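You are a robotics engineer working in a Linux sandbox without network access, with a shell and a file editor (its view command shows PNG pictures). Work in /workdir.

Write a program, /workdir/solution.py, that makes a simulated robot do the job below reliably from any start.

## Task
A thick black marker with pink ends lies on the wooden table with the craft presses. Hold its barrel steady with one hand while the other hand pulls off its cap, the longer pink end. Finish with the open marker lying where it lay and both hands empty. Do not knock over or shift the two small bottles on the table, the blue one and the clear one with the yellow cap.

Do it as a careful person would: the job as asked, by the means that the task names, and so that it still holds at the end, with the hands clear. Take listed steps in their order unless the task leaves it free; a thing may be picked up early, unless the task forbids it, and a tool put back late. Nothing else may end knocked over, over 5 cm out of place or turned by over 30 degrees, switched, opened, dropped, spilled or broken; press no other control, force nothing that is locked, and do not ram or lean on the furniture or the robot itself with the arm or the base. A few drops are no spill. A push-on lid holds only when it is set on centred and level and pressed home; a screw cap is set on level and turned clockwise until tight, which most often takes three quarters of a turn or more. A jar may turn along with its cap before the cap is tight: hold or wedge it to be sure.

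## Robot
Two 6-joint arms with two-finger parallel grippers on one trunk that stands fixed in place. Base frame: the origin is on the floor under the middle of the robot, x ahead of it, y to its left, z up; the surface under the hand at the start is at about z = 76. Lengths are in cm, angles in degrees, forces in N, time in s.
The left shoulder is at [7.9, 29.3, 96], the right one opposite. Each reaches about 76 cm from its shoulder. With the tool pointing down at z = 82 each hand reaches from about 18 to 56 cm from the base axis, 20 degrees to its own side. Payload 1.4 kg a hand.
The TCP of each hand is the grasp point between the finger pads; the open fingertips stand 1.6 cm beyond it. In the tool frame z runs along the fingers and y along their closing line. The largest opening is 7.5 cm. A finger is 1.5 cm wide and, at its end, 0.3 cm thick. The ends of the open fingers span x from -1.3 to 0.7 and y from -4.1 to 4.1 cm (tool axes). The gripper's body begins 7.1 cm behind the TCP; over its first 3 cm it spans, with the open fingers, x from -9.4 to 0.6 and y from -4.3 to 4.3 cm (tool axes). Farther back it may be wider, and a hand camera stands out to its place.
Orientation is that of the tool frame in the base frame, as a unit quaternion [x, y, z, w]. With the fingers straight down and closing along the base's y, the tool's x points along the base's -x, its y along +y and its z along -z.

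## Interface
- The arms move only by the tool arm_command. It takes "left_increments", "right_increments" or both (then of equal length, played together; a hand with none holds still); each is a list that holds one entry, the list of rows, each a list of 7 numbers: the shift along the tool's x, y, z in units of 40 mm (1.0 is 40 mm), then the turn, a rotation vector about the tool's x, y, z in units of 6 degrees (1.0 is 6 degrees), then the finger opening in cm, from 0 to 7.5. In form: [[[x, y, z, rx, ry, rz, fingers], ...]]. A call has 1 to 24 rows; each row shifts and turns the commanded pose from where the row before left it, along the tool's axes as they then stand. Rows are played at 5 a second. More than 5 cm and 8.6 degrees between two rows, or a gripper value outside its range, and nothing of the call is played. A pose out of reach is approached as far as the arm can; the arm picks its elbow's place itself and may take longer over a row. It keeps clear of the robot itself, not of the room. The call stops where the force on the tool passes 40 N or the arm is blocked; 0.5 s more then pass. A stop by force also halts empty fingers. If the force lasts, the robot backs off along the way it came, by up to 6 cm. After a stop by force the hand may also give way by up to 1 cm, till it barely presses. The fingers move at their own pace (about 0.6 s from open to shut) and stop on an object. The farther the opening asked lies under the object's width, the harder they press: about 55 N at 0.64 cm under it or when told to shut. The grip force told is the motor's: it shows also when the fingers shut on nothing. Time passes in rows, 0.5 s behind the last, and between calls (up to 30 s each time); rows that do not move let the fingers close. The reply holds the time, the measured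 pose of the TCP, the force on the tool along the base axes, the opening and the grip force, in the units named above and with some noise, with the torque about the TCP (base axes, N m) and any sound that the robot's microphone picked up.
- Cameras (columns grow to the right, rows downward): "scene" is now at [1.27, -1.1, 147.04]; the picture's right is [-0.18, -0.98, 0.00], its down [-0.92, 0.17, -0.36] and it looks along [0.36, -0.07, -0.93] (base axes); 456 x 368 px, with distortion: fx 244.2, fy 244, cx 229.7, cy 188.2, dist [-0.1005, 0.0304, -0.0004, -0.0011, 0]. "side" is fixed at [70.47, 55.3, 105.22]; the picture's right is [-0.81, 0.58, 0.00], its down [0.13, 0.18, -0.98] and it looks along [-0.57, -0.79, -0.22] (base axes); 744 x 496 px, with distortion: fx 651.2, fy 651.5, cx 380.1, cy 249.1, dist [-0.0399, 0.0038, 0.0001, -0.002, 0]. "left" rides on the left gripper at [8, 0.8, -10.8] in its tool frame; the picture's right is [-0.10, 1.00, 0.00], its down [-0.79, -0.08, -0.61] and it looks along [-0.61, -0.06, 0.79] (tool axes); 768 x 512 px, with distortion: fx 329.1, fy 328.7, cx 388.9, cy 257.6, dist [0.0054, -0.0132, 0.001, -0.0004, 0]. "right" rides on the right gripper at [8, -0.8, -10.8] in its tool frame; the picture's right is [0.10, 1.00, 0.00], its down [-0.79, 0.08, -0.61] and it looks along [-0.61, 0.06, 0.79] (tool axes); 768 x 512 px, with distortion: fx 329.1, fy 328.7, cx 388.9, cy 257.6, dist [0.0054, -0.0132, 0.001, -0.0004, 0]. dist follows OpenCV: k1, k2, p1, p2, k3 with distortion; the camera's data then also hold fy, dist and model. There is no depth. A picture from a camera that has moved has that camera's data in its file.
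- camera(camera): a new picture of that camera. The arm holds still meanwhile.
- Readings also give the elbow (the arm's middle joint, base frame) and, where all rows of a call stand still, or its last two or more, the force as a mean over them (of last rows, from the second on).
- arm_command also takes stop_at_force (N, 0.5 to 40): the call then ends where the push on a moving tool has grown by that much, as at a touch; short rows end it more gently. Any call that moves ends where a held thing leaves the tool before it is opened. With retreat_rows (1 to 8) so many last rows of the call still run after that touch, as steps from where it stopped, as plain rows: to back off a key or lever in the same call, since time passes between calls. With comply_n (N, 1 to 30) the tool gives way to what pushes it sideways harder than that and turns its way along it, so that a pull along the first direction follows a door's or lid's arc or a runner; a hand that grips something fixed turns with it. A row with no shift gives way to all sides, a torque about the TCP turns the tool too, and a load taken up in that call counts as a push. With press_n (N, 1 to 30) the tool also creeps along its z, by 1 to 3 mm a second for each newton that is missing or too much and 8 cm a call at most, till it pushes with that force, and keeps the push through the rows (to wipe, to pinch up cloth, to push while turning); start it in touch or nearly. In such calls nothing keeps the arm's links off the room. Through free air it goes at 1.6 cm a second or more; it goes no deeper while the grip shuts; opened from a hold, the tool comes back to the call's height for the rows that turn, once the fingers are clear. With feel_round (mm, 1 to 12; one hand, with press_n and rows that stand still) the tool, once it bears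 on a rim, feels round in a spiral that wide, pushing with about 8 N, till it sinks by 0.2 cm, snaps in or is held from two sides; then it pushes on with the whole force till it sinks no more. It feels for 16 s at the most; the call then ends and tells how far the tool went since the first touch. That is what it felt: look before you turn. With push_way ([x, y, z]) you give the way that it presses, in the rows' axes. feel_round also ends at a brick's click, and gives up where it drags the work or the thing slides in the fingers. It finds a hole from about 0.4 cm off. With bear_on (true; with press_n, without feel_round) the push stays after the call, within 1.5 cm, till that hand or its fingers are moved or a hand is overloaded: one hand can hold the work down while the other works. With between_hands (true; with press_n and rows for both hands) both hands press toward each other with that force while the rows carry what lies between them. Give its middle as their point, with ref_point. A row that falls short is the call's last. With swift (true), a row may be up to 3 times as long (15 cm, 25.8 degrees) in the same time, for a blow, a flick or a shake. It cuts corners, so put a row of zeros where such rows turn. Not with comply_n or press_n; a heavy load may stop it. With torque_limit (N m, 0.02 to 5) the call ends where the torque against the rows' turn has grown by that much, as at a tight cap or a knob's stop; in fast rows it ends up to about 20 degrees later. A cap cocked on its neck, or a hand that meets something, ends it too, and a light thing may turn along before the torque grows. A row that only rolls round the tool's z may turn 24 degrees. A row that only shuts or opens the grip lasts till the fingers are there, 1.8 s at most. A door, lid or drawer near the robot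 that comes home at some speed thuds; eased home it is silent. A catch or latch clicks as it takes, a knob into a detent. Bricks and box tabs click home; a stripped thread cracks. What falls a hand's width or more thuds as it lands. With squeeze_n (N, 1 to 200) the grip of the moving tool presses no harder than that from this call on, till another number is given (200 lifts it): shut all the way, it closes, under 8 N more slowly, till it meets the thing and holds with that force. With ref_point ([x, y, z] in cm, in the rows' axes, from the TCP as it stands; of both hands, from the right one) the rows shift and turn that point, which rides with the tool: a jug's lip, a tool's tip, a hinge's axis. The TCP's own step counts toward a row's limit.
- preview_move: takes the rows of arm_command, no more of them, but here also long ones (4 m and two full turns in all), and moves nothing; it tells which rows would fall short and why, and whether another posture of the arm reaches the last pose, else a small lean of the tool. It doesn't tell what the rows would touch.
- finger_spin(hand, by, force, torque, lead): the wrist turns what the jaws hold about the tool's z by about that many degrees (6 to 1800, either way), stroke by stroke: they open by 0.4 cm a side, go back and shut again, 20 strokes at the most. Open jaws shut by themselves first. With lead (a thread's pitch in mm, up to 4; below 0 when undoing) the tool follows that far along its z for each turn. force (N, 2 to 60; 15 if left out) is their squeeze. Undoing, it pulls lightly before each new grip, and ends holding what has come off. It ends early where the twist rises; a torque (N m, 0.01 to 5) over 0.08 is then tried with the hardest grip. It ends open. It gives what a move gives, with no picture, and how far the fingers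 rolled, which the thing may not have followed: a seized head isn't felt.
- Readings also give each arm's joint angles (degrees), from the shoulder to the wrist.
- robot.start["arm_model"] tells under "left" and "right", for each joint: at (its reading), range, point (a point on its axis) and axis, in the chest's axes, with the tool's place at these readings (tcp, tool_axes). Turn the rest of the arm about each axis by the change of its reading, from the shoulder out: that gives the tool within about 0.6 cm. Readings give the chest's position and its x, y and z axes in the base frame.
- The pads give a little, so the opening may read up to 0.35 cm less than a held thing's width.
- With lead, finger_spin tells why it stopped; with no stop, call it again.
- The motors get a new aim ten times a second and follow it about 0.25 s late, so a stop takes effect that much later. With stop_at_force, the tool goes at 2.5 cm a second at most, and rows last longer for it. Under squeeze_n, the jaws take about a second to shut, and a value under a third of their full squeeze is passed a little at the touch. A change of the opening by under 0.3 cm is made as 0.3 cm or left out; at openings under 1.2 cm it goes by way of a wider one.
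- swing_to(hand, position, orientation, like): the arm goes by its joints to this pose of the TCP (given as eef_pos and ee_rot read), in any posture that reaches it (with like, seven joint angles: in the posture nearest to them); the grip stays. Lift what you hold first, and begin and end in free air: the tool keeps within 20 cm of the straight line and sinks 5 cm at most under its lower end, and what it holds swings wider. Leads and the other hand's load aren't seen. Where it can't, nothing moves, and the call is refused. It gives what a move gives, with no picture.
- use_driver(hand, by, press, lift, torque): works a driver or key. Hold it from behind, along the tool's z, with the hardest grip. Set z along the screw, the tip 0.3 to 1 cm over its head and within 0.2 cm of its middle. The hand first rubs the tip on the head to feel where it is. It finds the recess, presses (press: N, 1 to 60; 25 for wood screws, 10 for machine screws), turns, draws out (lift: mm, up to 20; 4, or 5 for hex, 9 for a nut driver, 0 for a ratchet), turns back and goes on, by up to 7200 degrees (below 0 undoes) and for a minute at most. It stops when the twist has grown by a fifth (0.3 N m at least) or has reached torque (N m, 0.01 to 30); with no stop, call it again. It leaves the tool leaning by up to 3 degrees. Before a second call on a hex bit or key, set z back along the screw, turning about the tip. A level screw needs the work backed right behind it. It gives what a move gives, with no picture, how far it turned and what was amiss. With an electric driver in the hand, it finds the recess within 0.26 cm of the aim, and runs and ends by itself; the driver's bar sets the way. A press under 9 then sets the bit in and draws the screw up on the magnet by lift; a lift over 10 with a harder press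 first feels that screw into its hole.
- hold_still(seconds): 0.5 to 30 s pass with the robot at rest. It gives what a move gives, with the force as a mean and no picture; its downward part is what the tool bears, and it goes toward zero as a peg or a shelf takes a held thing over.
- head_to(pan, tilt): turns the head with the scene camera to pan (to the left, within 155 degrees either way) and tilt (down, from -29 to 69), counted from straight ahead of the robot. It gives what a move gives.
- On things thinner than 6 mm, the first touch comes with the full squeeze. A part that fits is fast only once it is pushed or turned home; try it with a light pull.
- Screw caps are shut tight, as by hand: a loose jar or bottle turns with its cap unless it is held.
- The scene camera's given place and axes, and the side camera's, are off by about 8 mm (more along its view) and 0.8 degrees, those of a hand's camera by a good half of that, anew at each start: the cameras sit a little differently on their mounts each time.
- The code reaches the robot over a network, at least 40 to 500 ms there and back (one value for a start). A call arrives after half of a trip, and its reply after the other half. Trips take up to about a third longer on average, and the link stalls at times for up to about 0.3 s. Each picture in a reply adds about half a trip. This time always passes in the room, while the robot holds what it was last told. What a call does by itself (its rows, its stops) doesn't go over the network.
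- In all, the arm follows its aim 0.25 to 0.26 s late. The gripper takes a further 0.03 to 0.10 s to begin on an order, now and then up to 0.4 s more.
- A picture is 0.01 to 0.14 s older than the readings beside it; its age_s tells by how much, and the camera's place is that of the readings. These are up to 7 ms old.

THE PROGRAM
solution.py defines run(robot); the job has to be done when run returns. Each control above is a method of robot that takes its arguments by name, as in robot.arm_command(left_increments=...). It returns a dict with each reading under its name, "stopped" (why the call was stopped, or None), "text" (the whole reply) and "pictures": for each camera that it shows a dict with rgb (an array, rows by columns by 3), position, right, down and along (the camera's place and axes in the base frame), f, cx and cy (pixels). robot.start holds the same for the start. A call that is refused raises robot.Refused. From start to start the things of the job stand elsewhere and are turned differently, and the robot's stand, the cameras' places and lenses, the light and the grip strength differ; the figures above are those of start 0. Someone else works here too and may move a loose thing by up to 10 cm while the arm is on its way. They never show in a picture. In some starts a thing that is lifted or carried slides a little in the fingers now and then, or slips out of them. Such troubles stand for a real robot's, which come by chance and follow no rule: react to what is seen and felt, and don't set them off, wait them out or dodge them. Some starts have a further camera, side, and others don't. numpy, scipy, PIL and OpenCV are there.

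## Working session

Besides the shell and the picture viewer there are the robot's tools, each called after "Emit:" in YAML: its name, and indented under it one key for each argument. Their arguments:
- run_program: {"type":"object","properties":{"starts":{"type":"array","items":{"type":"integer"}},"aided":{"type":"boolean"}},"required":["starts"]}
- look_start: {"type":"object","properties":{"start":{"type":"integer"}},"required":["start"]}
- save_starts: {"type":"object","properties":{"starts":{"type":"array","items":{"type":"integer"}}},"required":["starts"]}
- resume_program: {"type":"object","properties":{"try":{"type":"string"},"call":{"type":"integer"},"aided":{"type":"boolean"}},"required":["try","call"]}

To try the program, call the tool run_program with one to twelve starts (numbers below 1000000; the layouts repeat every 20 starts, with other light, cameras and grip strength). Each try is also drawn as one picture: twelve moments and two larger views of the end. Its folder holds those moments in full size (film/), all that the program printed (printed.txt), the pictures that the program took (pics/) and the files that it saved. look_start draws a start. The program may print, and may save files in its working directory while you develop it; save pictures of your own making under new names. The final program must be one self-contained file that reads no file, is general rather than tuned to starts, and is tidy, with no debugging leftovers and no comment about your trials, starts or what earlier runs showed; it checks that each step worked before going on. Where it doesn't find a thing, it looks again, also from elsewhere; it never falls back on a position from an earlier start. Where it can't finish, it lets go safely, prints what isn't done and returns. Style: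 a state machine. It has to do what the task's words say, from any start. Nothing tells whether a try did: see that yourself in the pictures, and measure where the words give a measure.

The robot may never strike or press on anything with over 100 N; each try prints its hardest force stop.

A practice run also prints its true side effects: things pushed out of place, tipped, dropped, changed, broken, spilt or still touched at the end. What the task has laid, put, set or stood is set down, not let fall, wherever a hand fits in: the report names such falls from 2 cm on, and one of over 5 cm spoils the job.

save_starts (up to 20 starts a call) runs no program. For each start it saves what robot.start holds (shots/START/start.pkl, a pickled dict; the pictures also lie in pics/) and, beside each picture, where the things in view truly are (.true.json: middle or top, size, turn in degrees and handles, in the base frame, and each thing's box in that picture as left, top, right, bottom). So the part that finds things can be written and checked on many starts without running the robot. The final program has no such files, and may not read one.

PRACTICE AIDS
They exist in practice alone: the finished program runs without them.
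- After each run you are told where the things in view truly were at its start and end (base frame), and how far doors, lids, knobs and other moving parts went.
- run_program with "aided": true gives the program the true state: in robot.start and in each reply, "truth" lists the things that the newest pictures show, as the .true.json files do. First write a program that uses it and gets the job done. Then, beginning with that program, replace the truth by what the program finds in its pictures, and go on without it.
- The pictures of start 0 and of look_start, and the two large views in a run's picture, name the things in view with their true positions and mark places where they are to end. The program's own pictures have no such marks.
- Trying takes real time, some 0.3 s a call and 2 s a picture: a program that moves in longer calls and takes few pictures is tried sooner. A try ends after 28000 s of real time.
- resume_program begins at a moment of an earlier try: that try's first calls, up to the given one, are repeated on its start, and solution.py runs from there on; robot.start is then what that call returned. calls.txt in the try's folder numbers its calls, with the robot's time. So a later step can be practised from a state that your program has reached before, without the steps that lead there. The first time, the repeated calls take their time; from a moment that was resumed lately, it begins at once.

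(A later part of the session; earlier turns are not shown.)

```bash
cd /workdir && wc -l prog.py && cat prog.py | sed -n 1,420p
```

```text
840 prog.py
"""Pull the cap off a marker that lies on the table, one hand on its barrel and one on its cap.

The hands grip the lying marker in a V, with their cameras outward. One holds the barrel down on
the table while the other tugs at the cap. Where the bottles leave no room for that, one hand takes
the marker to a free spot first and brings it back afterwards.

Lengths are in cm, angles in degrees and forces in N, all in the robot's base frame.
"""
import re
from collections import namedtuple
from enum import Enum, auto
from itertools import permutations, product

import cv2
import numpy as np
from scipy import ndimage
from scipy.optimize import least_squares
from scipy.spatial.transform import Rotation

Pose = namedtuple('Pose', 'point axes')               # the TCP, and the tool's axes as columns
Marker = namedtuple('Marker', 'tail axis')            # the short pink end, and the way to the cap
Grasp = namedtuple('Grasp', 'hand along side tilt')   # side: +1 puts the camera on the cap's side
Bottle = namedtuple('Bottle', 'radius shoulder top')  # heights over the table

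HANDS = ('left', 'right')
UP = np.array([0.0, 0.0, 1.0])
TABLE = 76.0

# The marker, measured from its tail.
TAIL_END, CAP_START, CAP_MIDDLE, LENGTH = 1.46, 9.31, 11.0, 12.7
NIB_CLEAR = 3.8                                       # drawn this far, the cap is past the nib
BARREL_RADIUS, CAP_RADIUS = 0.91, 0.98
AXIS_HEIGHT = 0.95

BOTTLES = {'yellow': Bottle(2.0, 6.8, 8.6), 'blue': Bottle(2.8, 11.0, 13.1)}
LID_RADIUS, LID_HEIGHT = 1.4, 1.6

# The hand as boxes in its tool frame: x from, x to, half width, z from, z to.
HAND_BOXES = ((-3.0, 0.7, 3.0, -1.0, 1.6), (-6.0, 0.7, 4.2, -3.7, -1.0),
              (-9.4, 0.7, 4.75, -7.1, -3.7), (-9.4, 0.6, 4.3, -10.1, -7.1),
              (-8.0, -0.5, 3.7, -18.0, -10.1), (-0.5, 8.0, 1.5, -15.0, -12.0),
              (7.4, 10.4, 2.25, -13.4, -10.4))
HAND_POINTS = np.array([point for x0, x1, half, z0, z1 in HAND_BOXES for point in product(
    np.linspace(x0, x1, 6), np.linspace(-half, half, 6), np.linspace(z0, z1, 5))])
JOINTS = [0, 1, 3, 4, 5, 6]                           # the readings that are real joints
STIFFNESS = np.array([80, 80, 80, 10, 10, 10])        # N m per radian

WIDE, READY, SHUT = 7.5, 4.2, 0.0                     # finger openings
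HELD = (1.35, 2.4)                                    # openings read with the marker in the grip
TRAVEL = 19.0                                         # fingertip height that clears the bottles
PARKS = {hand: Pose(np.array([32.0, y, TABLE + TRAVEL + 1.6]), np.diag([-1.0, 1.0, -1.0]))
         for hand, y in zip(HANDS, (50.0, -50.0))}
V_TILT = 40.0
MARGIN = 1.1                                          # least room between a hand and a bottle
PRESS, BASE_PULL, FRICTION = 16.0, 9.0, 10.0          # on the barrel; between tugs; borne by the table
# Rounds of ever harder tugs, each with how far the cap hand may spring out when the cap gives.
TUG_ROUNDS = ((range(15, 30, 2), 6.0), (range(27, 46, 3), 11.0))
CAP_SPOTS = tuple(product((-3, 3, -5, 5, 7, 9), (5.0, 7.0)))   # aside (from the robot) and onward
HOME_SHIFT, HOME_TURN = 1.5, 10.0                     # within these the marker lies where it lay
MAX_SETBACKS, MAX_PLANS = 6, 14


class Setback(Exception):
    """A step did not work: let go, look again and go on from what is seen."""


# ---------------------------------------------------------------- geometry

def unit(vector):
    return np.asarray(vector, float) / np.linalg.norm(vector)


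def heading(degrees):
    return np.array([np.cos(np.radians(degrees)), np.sin(np.radians(degrees)), 0.0])


def turn_between(a, b):
    """The turn about the vertical that takes direction a to b."""
    return np.degrees(np.arctan2(np.cross(a, b)[2], a[:2] @ b[:2]))


def spot(marker, along=LENGTH / 2):
    return marker.tail + along * marker.axis


def apart(a, b):
    """How far the middles of two marker places are apart, and by what angle."""
    return np.linalg.norm((spot(a) - spot(b))[:2]), abs(turn_between(a.axis, b.axis))


def shifted(pose, shift):
    return Pose(pose.point + shift, pose.axes)


def at_height(pose, z):
    return shifted(pose, (z - pose.point[2]) * UP)


def between(a, b, count):
    """The poses that lead from a to b in so many even steps, without a itself."""
    turn = Rotation.from_matrix(a.axes.T @ b.axes).as_rotvec()
    return [Pose(a.point + share * (b.point - a.point),
                 a.axes @ Rotation.from_rotvec(share * turn).as_matrix())
            for share in np.arange(1, count + 1) / count]


def steps_needed(a, b, step, turn):
    angle = np.degrees(Rotation.from_matrix(a.axes.T @ b.axes).magnitude())
    return int(np.ceil(max(np.linalg.norm(b.point - a.point) / step, angle / turn, 1)))


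def rows_along(path, opening):
    """The rows of arm_command that lead from each pose to the next."""
    return [np.r_[(b.point - a.point) @ a.axes / 4,
                  Rotation.from_matrix(a.axes.T @ b.axes).as_rotvec(degrees=True) / 6, opening].tolist()
            for a, b in zip(path, path[1:])]


def grasp_pose(grasp, marker, height=0.0, out=0.0):
    """The pose with the fingertips that high over the table and that far out on the camera's side."""
    up = unit(UP - marker.axis * marker.axis[2])
    outward = grasp.side * marker.axis
    cos, sin = np.cos(np.radians(grasp.tilt)), np.sin(np.radians(grasp.tilt))
    x, z = cos * outward - sin * up, -cos * up - sin * outward
    rise = height + 1.6 * cos + 0.65 * sin - AXIS_HEIGHT
    return Pose(spot(marker, grasp.along) + out * outward + rise * up, np.c_[x, np.cross(z, x), z])


def lookout_pose(grasp, marker, height):
    """The pose that high over a steep grasp, from which the hand's camera sees the whole marker."""
    return grasp_pose(grasp, marker, height, out=1.5 + height * np.tan(np.radians(grasp.tilt)))


def v_grasps(marker):
    """The grasps on the barrel and on the cap; each hand takes the end on its own side."""
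    holder, puller = HANDS[::-1] if marker.axis[1] > 0 else HANDS
    return Grasp(holder, 2.5, -1, V_TILT), Grasp(puller, 11.75, 1, V_TILT)


def tug_force(grasp, marker, pull):
    """What a hand exerts in a tug. The table bears a part of it for the hand on the barrel."""
    if grasp.side > 0:
        return pull * marker.axis
    return -PRESS * UP - max(pull - FRICTION, 0) * marker.axis


def room(points, bottles):
    """The least distance from these points to a bottle."""
    least = 100.0
    for name, place in bottles.items():
        bottle = BOTTLES[name]
        across = np.linalg.norm(points[:, :2] - place, axis=1)
        for radius, top in ((bottle.radius, bottle.shoulder), (LID_RADIUS, bottle.top)):
            over = np.maximum(points[:, 2] - TABLE - top, 0)
            least = min(least, np.hypot(np.maximum(across - radius, 0), over).min())
    return least


def hand_points(poses):
    return np.vstack([pose.point + HAND_POINTS @ pose.axes.T for pose in poses])


def swept_points(a, b):
    """Points on the marker's axis as it goes from place a to place b."""
    turn = np.radians(turn_between(a.axis, b.axis))
    return np.array([spot(a) + share * (spot(b) - spot(a))
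                     + Rotation.from_rotvec(share * turn * UP).apply(along * a.axis)
                     for share in np.linspace(0, 1, 9)
                     for along in np.linspace(-LENGTH / 2, LENGTH / 2, 9)])


# ---------------------------------------------------------------- pictures

CELL = 0.2
PLAN_X, PLAN_Y = np.arange(16, 56, CELL), np.arange(-56, 56, CELL)   # the table in front of the robot
PLAN_GRID = np.stack(np.meshgrid(PLAN_X, PLAN_Y, indexing='ij'), axis=-1)


class View:
    """A picture with its camera, and maps of its colours set against the table's wood."""

    def __init__(self, picture):
        self.rgb = picture['rgb'].astype(np.float32)
        self.position = np.array(picture['position'], float)
        self.axes = Rotation.from_matrix(
            np.array([picture['right'], picture['down'], picture['along']], float).T).as_matrix()
        self.focal = picture['f']
        self.lens = np.array([[self.focal, 0, picture['cx']],
                              [0, picture.get('fy', self.focal), picture['cy']], [0, 0, 1.0]])
        self.distortion = np.array(picture.get('dist', np.zeros(5)), float)
        wood = self.wood_colour()
        red, green, blue = np.moveaxis(self.rgb, -1, 0)
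        off_wood = np.cross(wood, np.ones(3))         # square to both wood and grey
        self.pink = cv2.GaussianBlur(self.rgb @ np.float32(off_wood / -off_wood[1] / wood[1]),
                                     (0, 0), 0.6)
        self.yellow = np.minimum(red / wood[0], green / wood[1]) - blue / wood[2]
        self.blue = (blue - np.maximum(red, green)) / wood[1]
        self.grey = np.clip(1 - (red - blue) / (wood[0] - wood[2]), 0, 1)

    def wood_colour(self):
        table = self.plan(self.rgb, 0.0).reshape(-1, 3)
        red, green, blue = table.T
        woody = table[(red > 1.05 * green) & (red < 1.7 * green) & (green > 1.15 * blue) & (green > 30)]
        if len(woody) < 100:
            raise Setback('a picture shows no table')
        return np.median(woody[woody[:, 1] > 0.6 * np.percentile(woody[:, 1], 90)], axis=0)

    def pixels(self, points):
        """Where points are in the picture; far outside it for those that are not before the lens."""
        local = (np.asarray(points, float) - self.position) @ self.axes
        flat = local[..., :2] / np.maximum(local[..., 2:], 1e-3)
        x, y, square = flat[..., 0], flat[..., 1], (flat ** 2).sum(-1)
        k1, k2, p1, p2, k3 = self.distortion
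        radial = 1 + square * (k1 + square * (k2 + square * k3))
        bent = np.stack([x * radial + 2 * p1 * x * y + p2 * (square + 2 * x * x),
                         y * radial + 2 * p2 * x * y + p1 * (square + 2 * y * y)], axis=-1)
        return np.where(square[..., None] < 3, bent * np.diag(self.lens)[:2] + self.lens[:2, 2], -1e3)

    def plan(self, image, height):
        """The image as seen from straight above, on the level plane that high over the table."""
        points = np.dstack([PLAN_GRID, np.full(PLAN_GRID.shape[:2], TABLE + height)])
        return cv2.remap(np.float32(image), np.float32(self.pixels(points)), None, cv2.INTER_LINEAR)

    def pink_outlines(self):
        """The outlines of the whole pink patches, undistorted and at a focal length of one."""
        count, labels, boxes, _ = cv2.connectedComponentsWithStats(np.uint8(self.pink > 0.13))
        outlines = []
        for label in range(1, count):
            x, y, width, height, area = boxes[label]
            if area < 25 or min(x, y, labels.shape[1] - x - width, labels.shape[0] - y - height) < 4:
                continue
            window = np.s_[y - 4:y + height + 4, x - 4:x + width + 4]
            patch, pink = labels[window] == label, self.pink[window]
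            core = ndimage.binary_erosion(patch, iterations=2)
            level = np.median(pink[core]) if core.sum() > 4 else pink[patch].max()
            fine = cv2.resize(pink * ndimage.binary_dilation(patch, iterations=2), None, fx=4, fy=4)
            contours = cv2.findContours(np.uint8(fine > level / 2), cv2.RETR_EXTERNAL,
                                        cv2.CHAIN_APPROX_NONE)[0]
            pixels = (max(contours, key=len) + 0.5) / 4 - 0.5 + [x - 4, y - 4]
            outlines.append(cv2.undistortPoints(pixels, self.lens, self.distortion)[:, 0])
        return outlines


def plan_values(plan, points):
    cells = (points[..., :2] - PLAN_GRID[0, 0]) / CELL
    return ndimage.map_coordinates(plan, np.moveaxis(cells, -1, 0), order=1)


def find_bottle(view, name):
    """Where that bottle stands: a lid of its colour, and under the blue one a body unlike wood."""
    bottle = BOTTLES[name]
    colour = np.clip(getattr(view, name), 0, None)
    lid = ndimage.gaussian_filter(view.plan(colour, bottle.top - LID_HEIGHT / 2), 0.8 / CELL)
    if name == 'blue':
        body = np.mean([view.plan(view.grey, height) for height in (1, 3, 5, 7)], axis=0)
        body = ndimage.gaussian_filter(body, 1.0 / CELL)
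        beside = round((bottle.radius + 2) / CELL)
        lid = lid * (body - (np.roll(body, beside, axis=1) + np.roll(body, -beside, axis=1)) / 2 > 0.4)
    best = np.unravel_index(lid.argmax(), lid.shape)
    return PLAN_GRID[best] if lid[best] > {'yellow': 0.38, 'blue': 0.2}[name] else None


def find_marker(view):
    """The marker and whether its cap is on: a short pink patch with a narrow grey bar leading off."""
    pink, grey = view.plan(view.pink, AXIS_HEIGHT), view.plan(view.grey, AXIS_HEIGHT)
    labels, count = ndimage.label(pink > 0.15)
    patches = [((labels == label).sum() * CELL ** 2,
                np.append(PLAN_GRID[labels == label].mean(axis=0), TABLE + AXIS_HEIGHT))
               for label in range(1, count + 1)]
    axes = np.array([heading(degrees) for degrees in range(360)])
    bars = np.linspace(2.0, 7.8, 15)[:, None, None] * axes
    sides = np.cross(UP, axes)
    best, marker = 0.42, None
    for area, middle in patches:
        if 1.2 < area < 5.5 and abs(middle[1]) < 35:
            inner, outer = (sum(plan_values(grey, middle + bars + sign * aside * sides).mean(axis=0)
                                for sign in (-1, 1)) / 2 for aside in (0.45, 1.7))
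            contrast = ndimage.gaussian_filter1d(inner - outer, 3, mode='wrap')
            if contrast.max() > best:
                best, axis = contrast.max(), axes[contrast.argmax()]
                marker = Marker(middle - TAIL_END / 2 * axis, axis)
    if marker is None:
        return None
    for area, middle in patches:
        if area > 4 and np.linalg.norm(middle - spot(marker, CAP_MIDDLE)) < 1.6:
            tail_middle = spot(marker, TAIL_END / 2)
            axis = unit(middle - tail_middle)
            return Marker(tail_middle - TAIL_END / 2 * axis, axis), True
    return marker, False


def rims(marker, start, end, radius):
    """Where the rims of a stretch of the marker, given in the camera's axes, are in the picture."""
    first = unit(np.cross(marker.axis, [0.9, 0.3, 0.2]))
    angles = np.linspace(0, 2 * np.pi, 64, endpoint=False)[:, None]
    ring = radius * (np.cos(angles) * first + np.sin(angles) * np.cross(marker.axis, first))
    points = np.vstack([spot(marker, start) + ring, spot(marker, end) + ring])
    return points[:, :2] / points[:, 2:]


def fit_marker(view, guess):
    """The capped marker near the guess, fitted in space to how far its pink ends reach in each way."""
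    side = unit(np.cross(UP, guess.axis))

    def varied(change):
        return Marker(guess.tail + change[:3], unit(guess.axis + change[3] * side + change[4] * UP))

    def seen(marker):
        return Marker((marker.tail - view.position) @ view.axes, marker.axis @ view.axes)

    stretches = (0, TAIL_END, BARREL_RADIUS), (CAP_START, LENGTH, CAP_RADIUS)
    ends = [rims(seen(guess), *stretch).mean(axis=0) for stretch in stretches]
    ways = np.array([heading(degrees)[:2] for degrees in range(0, 360, 10)])
    onward = ways @ unit(ends[1] - ends[0])
    camera_along = (view.position - guess.tail) @ guess.axis
    # The barrel hides the inner side of an end that lies beyond it.
    free_ways = (ways[(onward < -0.2) | (camera_along < TAIL_END)],
                 ways[(onward > 0.2) | (camera_along > CAP_START)])

    def misfit(change, *outlines):
        marker = seen(varied(change))
        errors = [(outline @ free.T).max(axis=0) - (rims(marker, *stretch) @ free.T).max(axis=0)
                  for outline, stretch, free in zip(outlines, stretches, free_ways)]
        return np.concatenate(errors) * view.focal - 0.3           # blur widens a patch a little

    def unlikeness(pair):
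        tail_off, cap_off = (outline.mean(axis=0) - end for outline, end in zip(pair, ends))
        return 2 * np.linalg.norm(tail_off - cap_off) + np.linalg.norm(tail_off)

    fits = [least_squares(misfit, np.zeros(5), args=pair, loss='soft_l1', f_scale=0.5,
                          x_scale=[1, 1, 1, 0.1, 0.1], max_nfev=40)
            for pair in sorted(permutations(view.pink_outlines(), 2), key=unlikeness)[:4]]
    best = min(fits, key=lambda fit: fit.cost, default=None)
    return varied(best.x) if best is not None and np.abs(best.fun).mean() < 0.7 else None


def fingertip(view, near):
    """The pixel of the dark fingertip that points up the picture near this one."""
    u, v = np.round(near).astype(int)
    red = cv2.GaussianBlur(view.rgb[v - 40:v + 60, u - 45:u + 46, 0], (0, 0), 0.8)
    level = 0.6 * np.percentile(red, 8) + 0.4 * np.percentile(red[:60], 60)
    labels = cv2.connectedComponents(np.uint8(cv2.resize(red, None, fx=4, fy=4) < level))[1]
    bottom = labels[-1][labels[-1] > 0]
    if not len(bottom):
        return None
    finger = labels == np.bincount(bottom).argmax()
    top = finger.any(axis=1).argmax()
    if top == 0 or top + 64 >= len(finger) or finger[top + 32].sum() > 68:
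        return None
    return np.array([(np.flatnonzero(finger[top + 12]).mean() + 0.5) / 4 + u - 45.5, top / 4 + v - 40.5])


def mount_error(view, pose, gap):
    """How far a hand's camera sits from its given place, in tool axes, judged by the fingertips."""
    tips = pose.point + np.array([[0.6, sign * (gap / 2 + 0.19), 1.6] for sign in (-1, 1)]) @ pose.axes.T
    found = [fingertip(view, pixel) for pixel in view.pixels(tips)]
    if any(pixel is None for pixel in found):
        return None
    fit = least_squares(lambda error: (view.pixels(tips - pose.axes @ error) - found).ravel(), np.zeros(3))
    return fit.x if np.linalg.norm(fit.x) < 1.8 and np.abs(fit.fun).max() < 1.5 else None


# ---------------------------------------------------------------- arms

class Chain:
    """The joints of one arm."""

    def __init__(self, start, hand):
        model = start['arm_model'][hand]
        chest, axes = np.array(start['chest position']), np.array(start['chest axes'])
        self.rest = np.array(model['at'])[JOINTS]
        self.limits = np.array(model['range'])[JOINTS]
        self.points = chest + np.array(model['point'])[JOINTS] @ axes
        self.axes = [unit(axis) for axis in np.array(model['axis'])[JOINTS] @ axes]
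        self.tool = Pose(chest + np.array(model['tcp']) @ axes,
                         Rotation.from_matrix((np.array(model['tool_axes']) @ axes).T).as_matrix())

    def forward(self, angles):
        """The tool's pose at these joint angles, and the joints' points and axes."""
        turn, shift, points, axes = np.eye(3), np.zeros(3), [], []
        for point, axis, angle in zip(self.points, self.axes, np.radians(angles - self.rest)):
            points.append(turn @ point + shift)
            axes.append(turn @ axis)
            own = Rotation.from_rotvec(angle * axis).as_matrix()
            shift = shift + turn @ (point - own @ point)
            turn = turn @ own
        return Pose(turn @ self.tool.point + shift, turn @ self.tool.axes), np.array(points), np.array(axes)

    def aim_for(self, angles, force):
        """The pose to command so that the soft joints, held at these angles, exert this force."""
        pose, points, axes = self.forward(angles)
        torques = np.cross(axes, (pose.point - points) / 100) @ force
        return self.forward(angles + np.degrees(torques / STIFFNESS))[0]

    def angles_for(self, goal):
        """The joint angles that bring the tool to this pose, or as near as they can."""
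        def miss(angles):
            pose = self.forward(angles)[0]
            turn = Rotation.from_matrix(pose.axes @ goal.axes.T).as_rotvec()
            return np.r_[pose.point - goal.point, 20 * turn]

        low, high = self.limits.T
        return least_squares(miss, np.clip(self.rest, low + 1, high - 1), bounds=(low, high), max_nfev=30).x


class Arms:
    """Moves the hands, reads them and takes their pictures."""

    def __init__(self, robot):
        self.robot = robot
        self.reading = robot.start
        self.chains = {hand: Chain(robot.start, hand) for hand in HANDS}
        self.opening = {hand: WIDE for hand in HANDS}
        self.aims = {}                                # commanded poses of hands that bear on something
        self.mount_errors = {hand: [] for hand in HANDS}

    def pose(self, hand):
        return Pose(np.array(self.reading[hand + '_eef_pos'], float),
                    Rotation.from_quat(self.reading[hand + '_ee_rot']).as_matrix())
```

```bash
cd /workdir && sed -n 420,840p prog.py
```

```text
    def angles(self, hand):
        return np.array(self.reading[hand + '_joint angles'])[JOINTS]

    def gap(self, hand):
        return self.reading[hand + '_finger_gap']

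    def holds(self, hand):
        return self.opening[hand] == SHUT and HELD[0] < self.gap(hand) < HELD[1]

    def view(self, hand):
        """A new picture of the hand's camera, its place corrected by what the fingertips showed."""
        view = View(self.robot.camera(camera=hand)['pictures'][hand])
        pose, errors = self.pose(hand), self.mount_errors[hand]
        error = mount_error(view, pose, self.gap(hand))
        if error is not None:
            errors.append(error)
        if errors:
            view.position += pose.axes @ np.median(errors, axis=0)
        return view

    def reachable(self, hand, poses):
        """How many of these poses, taken in turn from here, the robot says the hand can reach."""
        rows = rows_along([self.aims.get(hand, self.pose(hand))] + poses, self.opening[hand])
        short = self.robot.preview_move(**{hand + '_increments': [rows]}).get(f'{hand} hand would fall short')
        return int(re.search(r'\d+', short)[0]) - 1 if short else len(poses)

    def manages(self, hand, poses):
        """Whether the hand can go through these poses, rise from the last one and return to its park."""
        poses = poses + [at_height(poses[-1], PARKS[hand].point[2] + 3), PARKS[hand]]
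        return self.reachable(hand, poses) == len(poses)

    def play(self, paths, bearing=False):
        """Leads the hands along equally long lists of poses. Gives the reason if they do not get through."""
        count = max(map(len, paths.values())) - 1
        for first in range(0, count, 24):
            self.reading = self.robot.arm_command(**{
                hand + '_increments': [rows_along(path[first:first + 25], self.opening[hand])]
                for hand, path in paths.items()})
            if self.reading['stopped']:
                self.aims.clear()                     # a stop takes all commands back to the readings
                return self.reading['stopped']
            short = re.search(r'\w+ hand out of reach.*?row (\d+).*', self.reading['text'])
            if bearing:
                last = first + int(short[1]) if short else min(first + 24, count)
                self.aims.update({hand: path[last] for hand, path in paths.items()})
            if short:
                return short[0]
        return None

    def move(self, *stations, step=2.5, turn=6.0, bearing=False):
        """Takes hands straight from station to station; a station gives a pose for each of them.

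        A free hand starts from where it is read. One that is left bearing on something stays behind
        its command, so that its next move starts from that command.
        """
        paths = {hand: [self.aims.pop(hand, self.pose(hand))] for hand in stations[0]}
        for station in stations:
            count = max(steps_needed(paths[hand][-1], station[hand], step, turn) for hand in paths)
            for hand, path in paths.items():
                path += between(path[-1], station[hand], count)
        trouble = self.play(paths, bearing)
        if trouble:
            raise Setback(f'a move ended early: {trouble}')

    def set_fingers(self, hands, opening):
        self.opening.update({hand: opening for hand in hands})
        self.play({hand: [self.pose(hand)] * 4 for hand in hands})

    def touch_down(self, hand, pose):
        """Lowers the hand till it lags behind its command, then eases off. Gives the pose it rests in."""
        for depth in (1.0, 1.8, 2.6):
            aim = shifted(pose, -depth * UP)
            self.move({hand: aim}, step=0.4, bearing=True)
            if self.pose(hand).point[2] > aim.point[2] + 0.7:
                rest = at_height(pose, self.pose(hand).point[2])
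                self.move({hand: rest}, step=0.4)
                return rest
        raise Setback(f'the {hand} hand did not find the table')

    def let_go(self, hands):
        """Opens a little first, so that a round thing comes to rest between the fingers."""
        self.set_fingers(hands, 2.6)
        self.set_fingers(hands, READY)

    def park(self):
        """Lifts both hands clear of everything and takes them aside, out of the head camera's view."""
        lifts = {hand: max(PARKS[hand].point[2] - self.pose(hand).point[2], 0) for hand in HANDS}
        if max(lifts.values()) > 1:
            self.move({hand: shifted(self.pose(hand), lifts[hand] * UP) for hand in HANDS}, step=1.5)
        self.opening = {hand: WIDE for hand in HANDS}
        self.move(PARKS, step=3.0)


# ---------------------------------------------------------------- the job

class State(Enum):
    CALIBRATE = auto()
    SURVEY = auto()
    DECIDE = auto()
    CARRY = auto()
    REACH = auto()
    GRIP = auto()
    PULL = auto()
    SET_DOWN = auto()
    RECOVER = auto()
    END = auto()


class Job:
    """Each state's method does its step, checks it and names the next state."""

    def __init__(self, robot):
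        self.robot = robot
        self.arms = Arms(robot)
        self.marker, self.capped, self.bottles = None, True, {}    # as last surveyed
        self.home = None                              # where the marker lay when first touched
        self.touched = self.pulled = False
        self.carry_plan = None                        # grasp and goal
        self.cap_shift = None                         # from the cap's seat to where it is laid
        self.sighted = {}                             # the marker in each hand's own readings
        self.gripped = {}                             # each hand's pose when it closed
        self.tug_round = self.setbacks = self.plans = 0
        self.trouble = None

    def run(self):
        steps = {State.CALIBRATE: self.calibrate, State.SURVEY: self.survey, State.DECIDE: self.decide,
                 State.CARRY: self.carry, State.REACH: self.reach, State.GRIP: self.grip,
                 State.PULL: self.pull, State.SET_DOWN: self.set_down, State.RECOVER: self.recover}
        state = State.CALIBRATE
        while state is not State.END:
            try:
                state = steps[state]()
            except (Setback, self.robot.Refused) as setback:
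                print(f'{state.name}: {setback}')
                self.trouble = setback
                self.setbacks += 1
                state = State.RECOVER if self.setbacks <= MAX_SETBACKS + 2 else State.END
        self.report()

    def report(self):
        if self.trouble is None:
            print('Done: the cap is off and the open marker lies where it lay.')
        elif self.capped:
            print(f'Not done: the cap was not seen to be off ({self.trouble}).')
        else:
            print(f'Not done: the cap is off, but the marker was not seen back in its place ({self.trouble}).')

    # -- looking and planning

    def calibrate(self):
        """Lets each hand's camera see its fingertips against the table, from two places."""
        for hand in HANDS:
            self.arms.view(hand)
        self.arms.park()
        for hand in HANDS:
            self.arms.view(hand)
        return State.SURVEY

    def outlooks(self):
        """Views of the table: from the head, then from each hand held over it."""
        for pan, tilt in ((0, 62), (15, 56), (-15, 68)):
            self.arms.reading = self.robot.head_to(pan=pan, tilt=tilt)
            yield View(self.robot.camera(camera='scene')['pictures']['scene'])
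        for hand, side in zip(HANDS, (1, -1)):
            parked = self.arms.pose(hand)
            self.arms.move({hand: shifted(parked, [-4, -38 * side, 2])})
            view = self.arms.view(hand)
            self.arms.move({hand: parked})
            yield view

    def survey(self):
        self.arms.park()
        sighting, bottles = None, {}
        for view in self.outlooks():
            sighting = sighting or find_marker(view)
            if sighting and not sighting[1] and not self.pulled:
                sighting = None
            for name in BOTTLES.keys() - bottles.keys():
                place = find_bottle(view, name)
                if place is not None:
                    bottles[name] = place
            if sighting and len(bottles) == len(BOTTLES):
                break
        if not sighting:
            raise Setback('the marker is not to be seen')
        self.marker, self.capped = sighting
        self.bottles = bottles
        if not self.touched:
            self.home = self.marker
        return State.DECIDE

    def decide(self):
        shift, turn = apart(self.marker, self.home)
        if not self.capped and shift < HOME_SHIFT and turn < HOME_TURN:
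            self.trouble = None
            return State.END
        self.plans += 1
        if self.plans > MAX_PLANS:
            self.trouble = 'too many attempts'
            return State.END
        if self.capped and self.plan_uncapping(self.marker, MARGIN):
            return State.REACH
        if self.capped:
            self.carry_plan = self.plan_clearing()
            return State.CARRY
        grasp = self.carry_grasp(self.marker, self.home)
        if grasp is None:
            raise Setback('there is no room to bring the marker back')
        self.carry_plan = grasp, self.home
        return State.CARRY

    def plan_uncapping(self, marker, margin):
        """Whether both hands can work on the marker there; if so, chooses the spot for the cap."""
        hold, pull = v_grasps(marker)
        peaks, spring = TUG_ROUNDS[self.tug_round]
        poses = [grasp_pose(hold, marker, out=out) for out in (0, spring / 3)]
        poses += [grasp_pose(pull._replace(tilt=V_TILT - 2.2 * out), marker, out=out)
                  for out in np.linspace(0, spring, 5)]
        if room(hand_points(poses), self.bottles) < margin:
            return False
        self.cap_shift = self.choose_cap_shift(marker, pull, 0.7 * margin)
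        if self.cap_shift is None:
            return False
        for grasp, shift in ((hold, 0.0), (pull, self.cap_shift)):
            chain, pose = self.arms.chains[grasp.hand], grasp_pose(grasp, marker)
            tug = chain.aim_for(chain.angles_for(pose), tug_force(grasp, marker, np.median(peaks)))
            way = [grasp_pose(grasp, marker, TRAVEL + 2, 8), grasp_pose(grasp, marker, 15, 1), pose, tug,
                   shifted(pose, shift)]
            if not self.arms.manages(grasp.hand, way):
                return False
        return True

    def choose_cap_shift(self, marker, pull, margin):
        """Where to lay the cap: clear of the bottles, and of the marker's way back to its place."""
        way_home = swept_points(marker, self.home)
        drawn = grasp_pose(pull, marker, out=NIB_CLEAR)
        away = np.cross(marker.axis, UP) * np.sign(marker.axis[1])
        for aside, onward in CAP_SPOTS:
            shift = onward * marker.axis + aside * away
            poses = [drawn] + between(drawn, shifted(grasp_pose(pull, marker), shift), 4)
            if (room(hand_points(poses), self.bottles) >= margin
                    and np.linalg.norm(way_home - spot(marker, CAP_MIDDLE) - shift, axis=1).min() > 4):
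                return shift
        return None

    def plan_clearing(self):
        """The grasp and the goal that bring the marker to the nearest spot with room to spare."""
        axis = heading(90 if self.marker.axis[1] > 0 else -90)
        goals = [Marker(np.array([x, y, TABLE + AXIS_HEIGHT]) - LENGTH / 2 * axis, axis)
                 for x, y in product(np.arange(27, 45, 1.0), np.arange(-14, 14.5, 1.0))]
        goals.sort(key=lambda goal: apart(goal, self.marker)[0])
        for spare, goal in product((1.5, 0.7), goals):
            if self.plan_uncapping(goal, MARGIN + spare):
                grasp = self.carry_grasp(self.marker, goal)
                if grasp:
                    return grasp, goal
        raise Setback('there is no free spot to work in')

    def carry_grasp(self, start, goal):
        """The steep grasp on the barrel that has the most room on the way from start to goal."""
        if room(swept_points(start, goal), self.bottles) < BARREL_RADIUS + 0.3:
            return None
        options = []
        for tilt, along, side in product((15.0, 0.0), (5.0, 3.5, 6.5, 2.0, 8.0), (-1, 1)):
            grasp = Grasp(None, along, side, tilt)
            first = grasp_pose(grasp, start)
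            way = [lookout_pose(grasp, start, 9), first] + between(first, grasp_pose(grasp, goal), 6)
            options.append((min(room(hand_points(way), self.bottles), 3.5), grasp, way))
        for spare, grasp, way in sorted(options, key=lambda option: -option[0]):
            if spare < MARGIN / 2:
                break
            for hand in HANDS if grasp.side * start.axis[1] > 0 else HANDS[::-1]:
                if self.arms.manages(hand, [lookout_pose(grasp, start, TRAVEL + 3)] + way):
                    return grasp._replace(hand=hand)
        return None

    # -- acting

    def check_unmoved(self):
        """Whether the marker has been moved since the survey, as far as the head can see it."""
        sighting = find_marker(View(self.robot.camera(camera='scene')['pictures']['scene']))
        if sighting:
            shift, turn = apart(sighting[0], self.marker)
            if shift > HOME_SHIFT or HOME_TURN < turn < 180 - HOME_TURN:
                raise Setback('the marker has been moved')

    def sight(self, hand, marker, tolerance):
        """Takes the marker as this hand now sees it, unless it is gone from where it was."""
        if marker is None:
            raise Setback(f'the {hand} hand does not see the marker')
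        shift, turn = apart(marker, self.sighted[hand])
        if shift > tolerance or turn > 15 or abs(marker.axis[2]) > 0.2:
            raise Setback('the marker is no longer where it was')
        self.sighted[hand] = marker

    def close_on(self, grasp):
        self.touched = True
        self.gripped[grasp.hand] = self.arms.touch_down(grasp.hand, grasp_pose(grasp, self.sighted[grasp.hand]))
        self.arms.set_fingers([grasp.hand], SHUT)
        self.check_held(grasp.hand)

    def check_held(self, *hands):
        for hand in hands:
            if not self.arms.holds(hand):
                raise Setback(f'the {hand} hand does not hold the marker')

    def carry(self):
        grasp, goal = self.carry_plan
        arms, hand = self.arms, grasp.hand
        self.sighted[hand] = self.marker
        for height, tolerance in ((TRAVEL, 7.0), (9.0, 2.5)):
            arms.move({hand: lookout_pose(grasp, self.sighted[hand], height)})
            self.check_unmoved()
            sighting = find_marker(arms.view(hand))
            self.sight(hand, sighting and sighting[0], tolerance)
            arms.opening[hand] = READY
        for height in (4.0, 2.2):
            arms.move({hand: grasp_pose(grasp, self.sighted[hand], height)}, step=1.0)
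        self.close_on(grasp)

        start = self.gripped[hand]
        turn = Rotation.from_rotvec(turn_between(self.marker.axis, goal.axis) * UP, degrees=True)
        end = Pose(start.point + spot(goal, grasp.along) - spot(self.marker, grasp.along),
                   turn.as_matrix() @ start.axes)
        arms.move({hand: shifted(start, UP)}, {hand: shifted(end, UP)}, step=0.7, turn=4.0)
        self.check_held(hand)
        arms.move({hand: shifted(end, 0.6 * UP)})
        arms.touch_down(hand, end)
        arms.let_go([hand])
        return State.SURVEY

    def reach(self):
        """Brings both hands down around the marker, each steering by its own camera."""
        grasps = v_grasps(self.marker)
        self.sighted = {grasp.hand: self.marker for grasp in grasps}

        def station(height, out=0.0):
            return {grasp.hand: grasp_pose(grasp, self.sighted[grasp.hand], height, out) for grasp in grasps}

        def look(tolerance):
            for hand, guess in self.sighted.items():
                self.sight(hand, fit_marker(self.arms.view(hand), guess), tolerance)

        self.arms.move(station(TRAVEL, 8), station(13.5, 8))
        self.check_unmoved()
        look(7.0)
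        self.arms.opening = {hand: READY for hand in HANDS}
        self.arms.move(station(13.5, 1), station(6.5, 1), step=1.5)
        look(2.5)
        self.arms.move(station(6.5, 0.5), station(3.0), step=0.7)
        look(1.5)
        self.arms.move(station(1.2), step=0.6)
        self.arms.move(station(1.2))
        return State.GRIP

    def grip(self):
        for grasp in v_grasps(self.marker):
            self.close_on(grasp)
        return State.PULL

    def pull(self):
        """Holds the barrel down and tugs ever harder. A short tug is over before the freed hand flies far."""
        arms = self.arms
        grasps = v_grasps(self.marker)
        holder, puller = (grasp.hand for grasp in grasps)
        pulls = [0, BASE_PULL, *TUG_ROUNDS[self.tug_round][0]]
        stations = [{} for _ in pulls]
        for grasp in grasps:                          # each hand goes as far as its arm may
            aims = [arms.chains[grasp.hand].aim_for(arms.angles(grasp.hand), tug_force(grasp, self.marker, pull))
                    for pull in pulls]
            last = max(arms.reachable(grasp.hand, aims) - 1, 0)
            for index, station in enumerate(stations):
                station[grasp.hand] = aims[min(index, last)]
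        slack, taut, *tugs = stations

        def spread():
            return (arms.pose(puller).point - arms.pose(holder).point) @ self.marker.axis

        seated, self.pulled = spread(), True
        arms.move(slack, taut, step=1.5, turn=3.0, bearing=True)
        while spread() < seated + 1.4 and 'pop' not in arms.reading.get('heard', ''):
            self.check_held(holder, puller)
            if not tugs:
                self.tug_round = min(self.tug_round + 1, len(TUG_ROUNDS) - 1)
                raise Setback('the cap has not come off')
            arms.move(tugs.pop(0), taut, step=4.9, turn=8.5, bearing=True)
        return State.SET_DOWN

    def set_down(self):
        """Draws the cap clear of the nib and lays it aside; slides the barrel back; lets both go."""
        arms = self.arms
        holder, puller = (grasp.hand for grasp in v_grasps(self.marker))
        drawn = shifted(self.gripped[puller], NIB_CLEAR * self.marker.axis + 0.3 * UP)
        arms.move({puller: drawn}, step=0.8, turn=2.0)
        goals = {holder: self.gripped[holder], puller: shifted(self.gripped[puller], self.cap_shift)}
        for _ in range(2):                            # the second move makes up for the joints' friction
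            arms.move({hand: shifted(goal, 0.4 * UP) for hand, goal in goals.items()}, step=0.8, turn=2.0)
        for hand, goal in goals.items():
            arms.touch_down(hand, goal)
        arms.let_go(HANDS)
        return State.SURVEY

    def recover(self):
        """Eases off, sets down whatever is held and lets go of it."""
        arms = self.arms
        if arms.aims:
            arms.move({hand: arms.pose(hand) for hand in arms.aims}, step=1.5, turn=3.0)
        shut = [hand for hand in HANDS if arms.opening[hand] == SHUT]
        for hand in filter(arms.holds, shut):
            arms.touch_down(hand, at_height(arms.pose(hand), self.gripped[hand].point[2]))
        if shut:
            arms.let_go(shut)
        if self.setbacks < MAX_SETBACKS:
            return State.SURVEY
        arms.park()
        return State.END


def run(robot):
    Job(robot).run()
```

```bash
cd /workdir && cat dev/hook.py dev/build.sh dev/show.sh dev/tw_move.py; ls runs | tail -12
```

```text
# ======== development hook
import sys,gzip,pickle,time
np.set_printoptions(precision=2,suppress=True,linewidth=220)
def _tr(r):
    T={t['name']:t for t in r.get('truth',[])}
    return ' '.join(f"{k[:4] if k!='marker cap' else 'cap'}{T[k]['centre']}/{T[k]['yaw']:.0f}/{T[k]['tilt']}" for k in('art marker','marker cap') if k in T)
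class _Rec:
    def __init__(s,robot): s.robot=robot;s.start=robot.start;s.Refused=robot.Refused;s.log=[('start',{},robot.start)];s.f=open('dev.txt','w');s.n=0
    def say(s,*a): print(*a,file=s.f,flush=True)
    def __getattr__(s,name):
        def f(**kw):
            r=getattr(s.robot,name)(**kw);s.log.append((name,kw,r));s.n+=1
            if name=='arm_command':
                hs=[h for h in HANDS if h+'_increments' in kw]
                s.say(f"  {s.n} t{r['clock']} n{len(kw[hs[0]+'_increments'][0])}",*[f"{h[0].upper() if h in hs else h[0]}{r[h+'_eef_pos']} F{r[h+'_ft_force']} g{r[h+'_finger_gap']}" for h in HANDS if h in hs or r[h+'_finger_gap']<2.5],(r['stopped'] or '')[:70],*['SHORT '+k[:5]+r[k][:60] for k in r if 'out of reach' in k],*[l for l in r['text'].split('\n') if 'heard' in l],_tr(r))
            elif name=='preview_move': s.say(f'  {s.n} preview',list(kw)[0][:5],len(list(kw.values())[0][0]),*[r[k][:70] for k in r if 'fall short' in k])
            else: s.say(f'  {s.n}',name,kw,_tr(r))
            return r
        return f
def run(robot):
    rec=_Rec(robot);job=Job(rec);trail=[]
    def wrap(name):
        fn=getattr(job,name)
        def g(*a):
            if name=='sight':
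                m=a[1];rec.say('  sight',a[0],m and (spot(m,6),'yaw %.1f pitch %.1f'%(turn_between(heading(90),m.axis),57.3*m.axis[2]),'d %.2f %.1f'%apart(m,job.sighted[a[0]])));return fn(*a)
            rec.say(name.upper());trail.append(name[:4])
            try: r=fn(*a)
            except Exception as e: rec.say('  !!',repr(e));raise
            if name=='survey': rec.say('  marker',spot(job.marker,6),'yaw %.1f'%turn_between(heading(90),job.marker.axis),job.capped,job.bottles,'off home %.2f %.1f'%apart(job.marker,job.home))
            if name=='decide': rec.say('  ',r,job.carry_plan and (job.carry_plan[0],spot(job.carry_plan[1],6)),job.cap_shift)
            return r
        setattr(job,name,g)
    for n in 'calibrate survey decide carry reach grip pull set_down recover sight'.split(): wrap(n)
    fm=find_marker
    def fm2(v):
        r=fm(v)
        if sys._getframe(1).f_code.co_name=='check_unmoved': rec.say('  head',r and '%.2f %.1f'%apart(r[0],job.marker))
        return r
    globals()['find_marker']=fm2
    if '_tweak' in globals(): _tweak(job,rec)
    try: job.run()
    finally:
        rec.say('mount',{h:np.array(v) .tolist() and np.median(v,0) for h,v in job.arms.mount_errors.items()},'TRAIL',*trail)
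        pickle.dump(rec.log,gzip.open('log.pkl.gz','wb',1))
#!/bin/bash
cd /workdir; cat prog.py dev/hook.py $1 > solution.py
#!/bin/bash
grep -v " camera \| head_to" $1/dev.txt | sed -e 's/, /,/g' | cut -c1-${2:-200}

# someone moves the marker after the first survey (done here by the robot itself)
def _tweak(job,rec):
    rng=np.random.default_rng(int(abs(rec.start['left_eef_pos'][0]*100+rec.start['right_eef_pos'][1]*1000)))
    reach,carry=job.reach,job.carry; done=[]
    def disturb(fn):
        def g():
            if not done:
                done.append(1); keep=job.marker,job.carry_plan,job.cap_shift
                for _ in range(200):
                    ax=heading(90+rng.uniform(-35,35)); mid=spot(job.marker)+rng.uniform(5,10)*heading(rng.uniform(0,360))
                    goal=Marker(mid-LENGTH/2*ax,ax)
                    if mid[0]>44: continue
                    gr=job.carry_grasp(job.marker,goal)
                    if gr: break
                rec.say('DISTURB',spot(goal,5.85),turn_between(heading(90),ax)); print('DISTURB',spot(goal,5.85),round(turn_between(heading(90),ax)))
                job.carry_plan=gr,goal; carry(); job.arms.park()
                job.marker,job.carry_plan,job.cap_shift=keep; job.touched=False
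            return fn()
        return g
    job.reach,job.carry=disturb(reach),disturb(carry)
012_start58
012_start59
013_start60
013_start61
013_start63
013_start66
013_start70
013_start72
014_start3
015_start72
015_start81
015_start84
```

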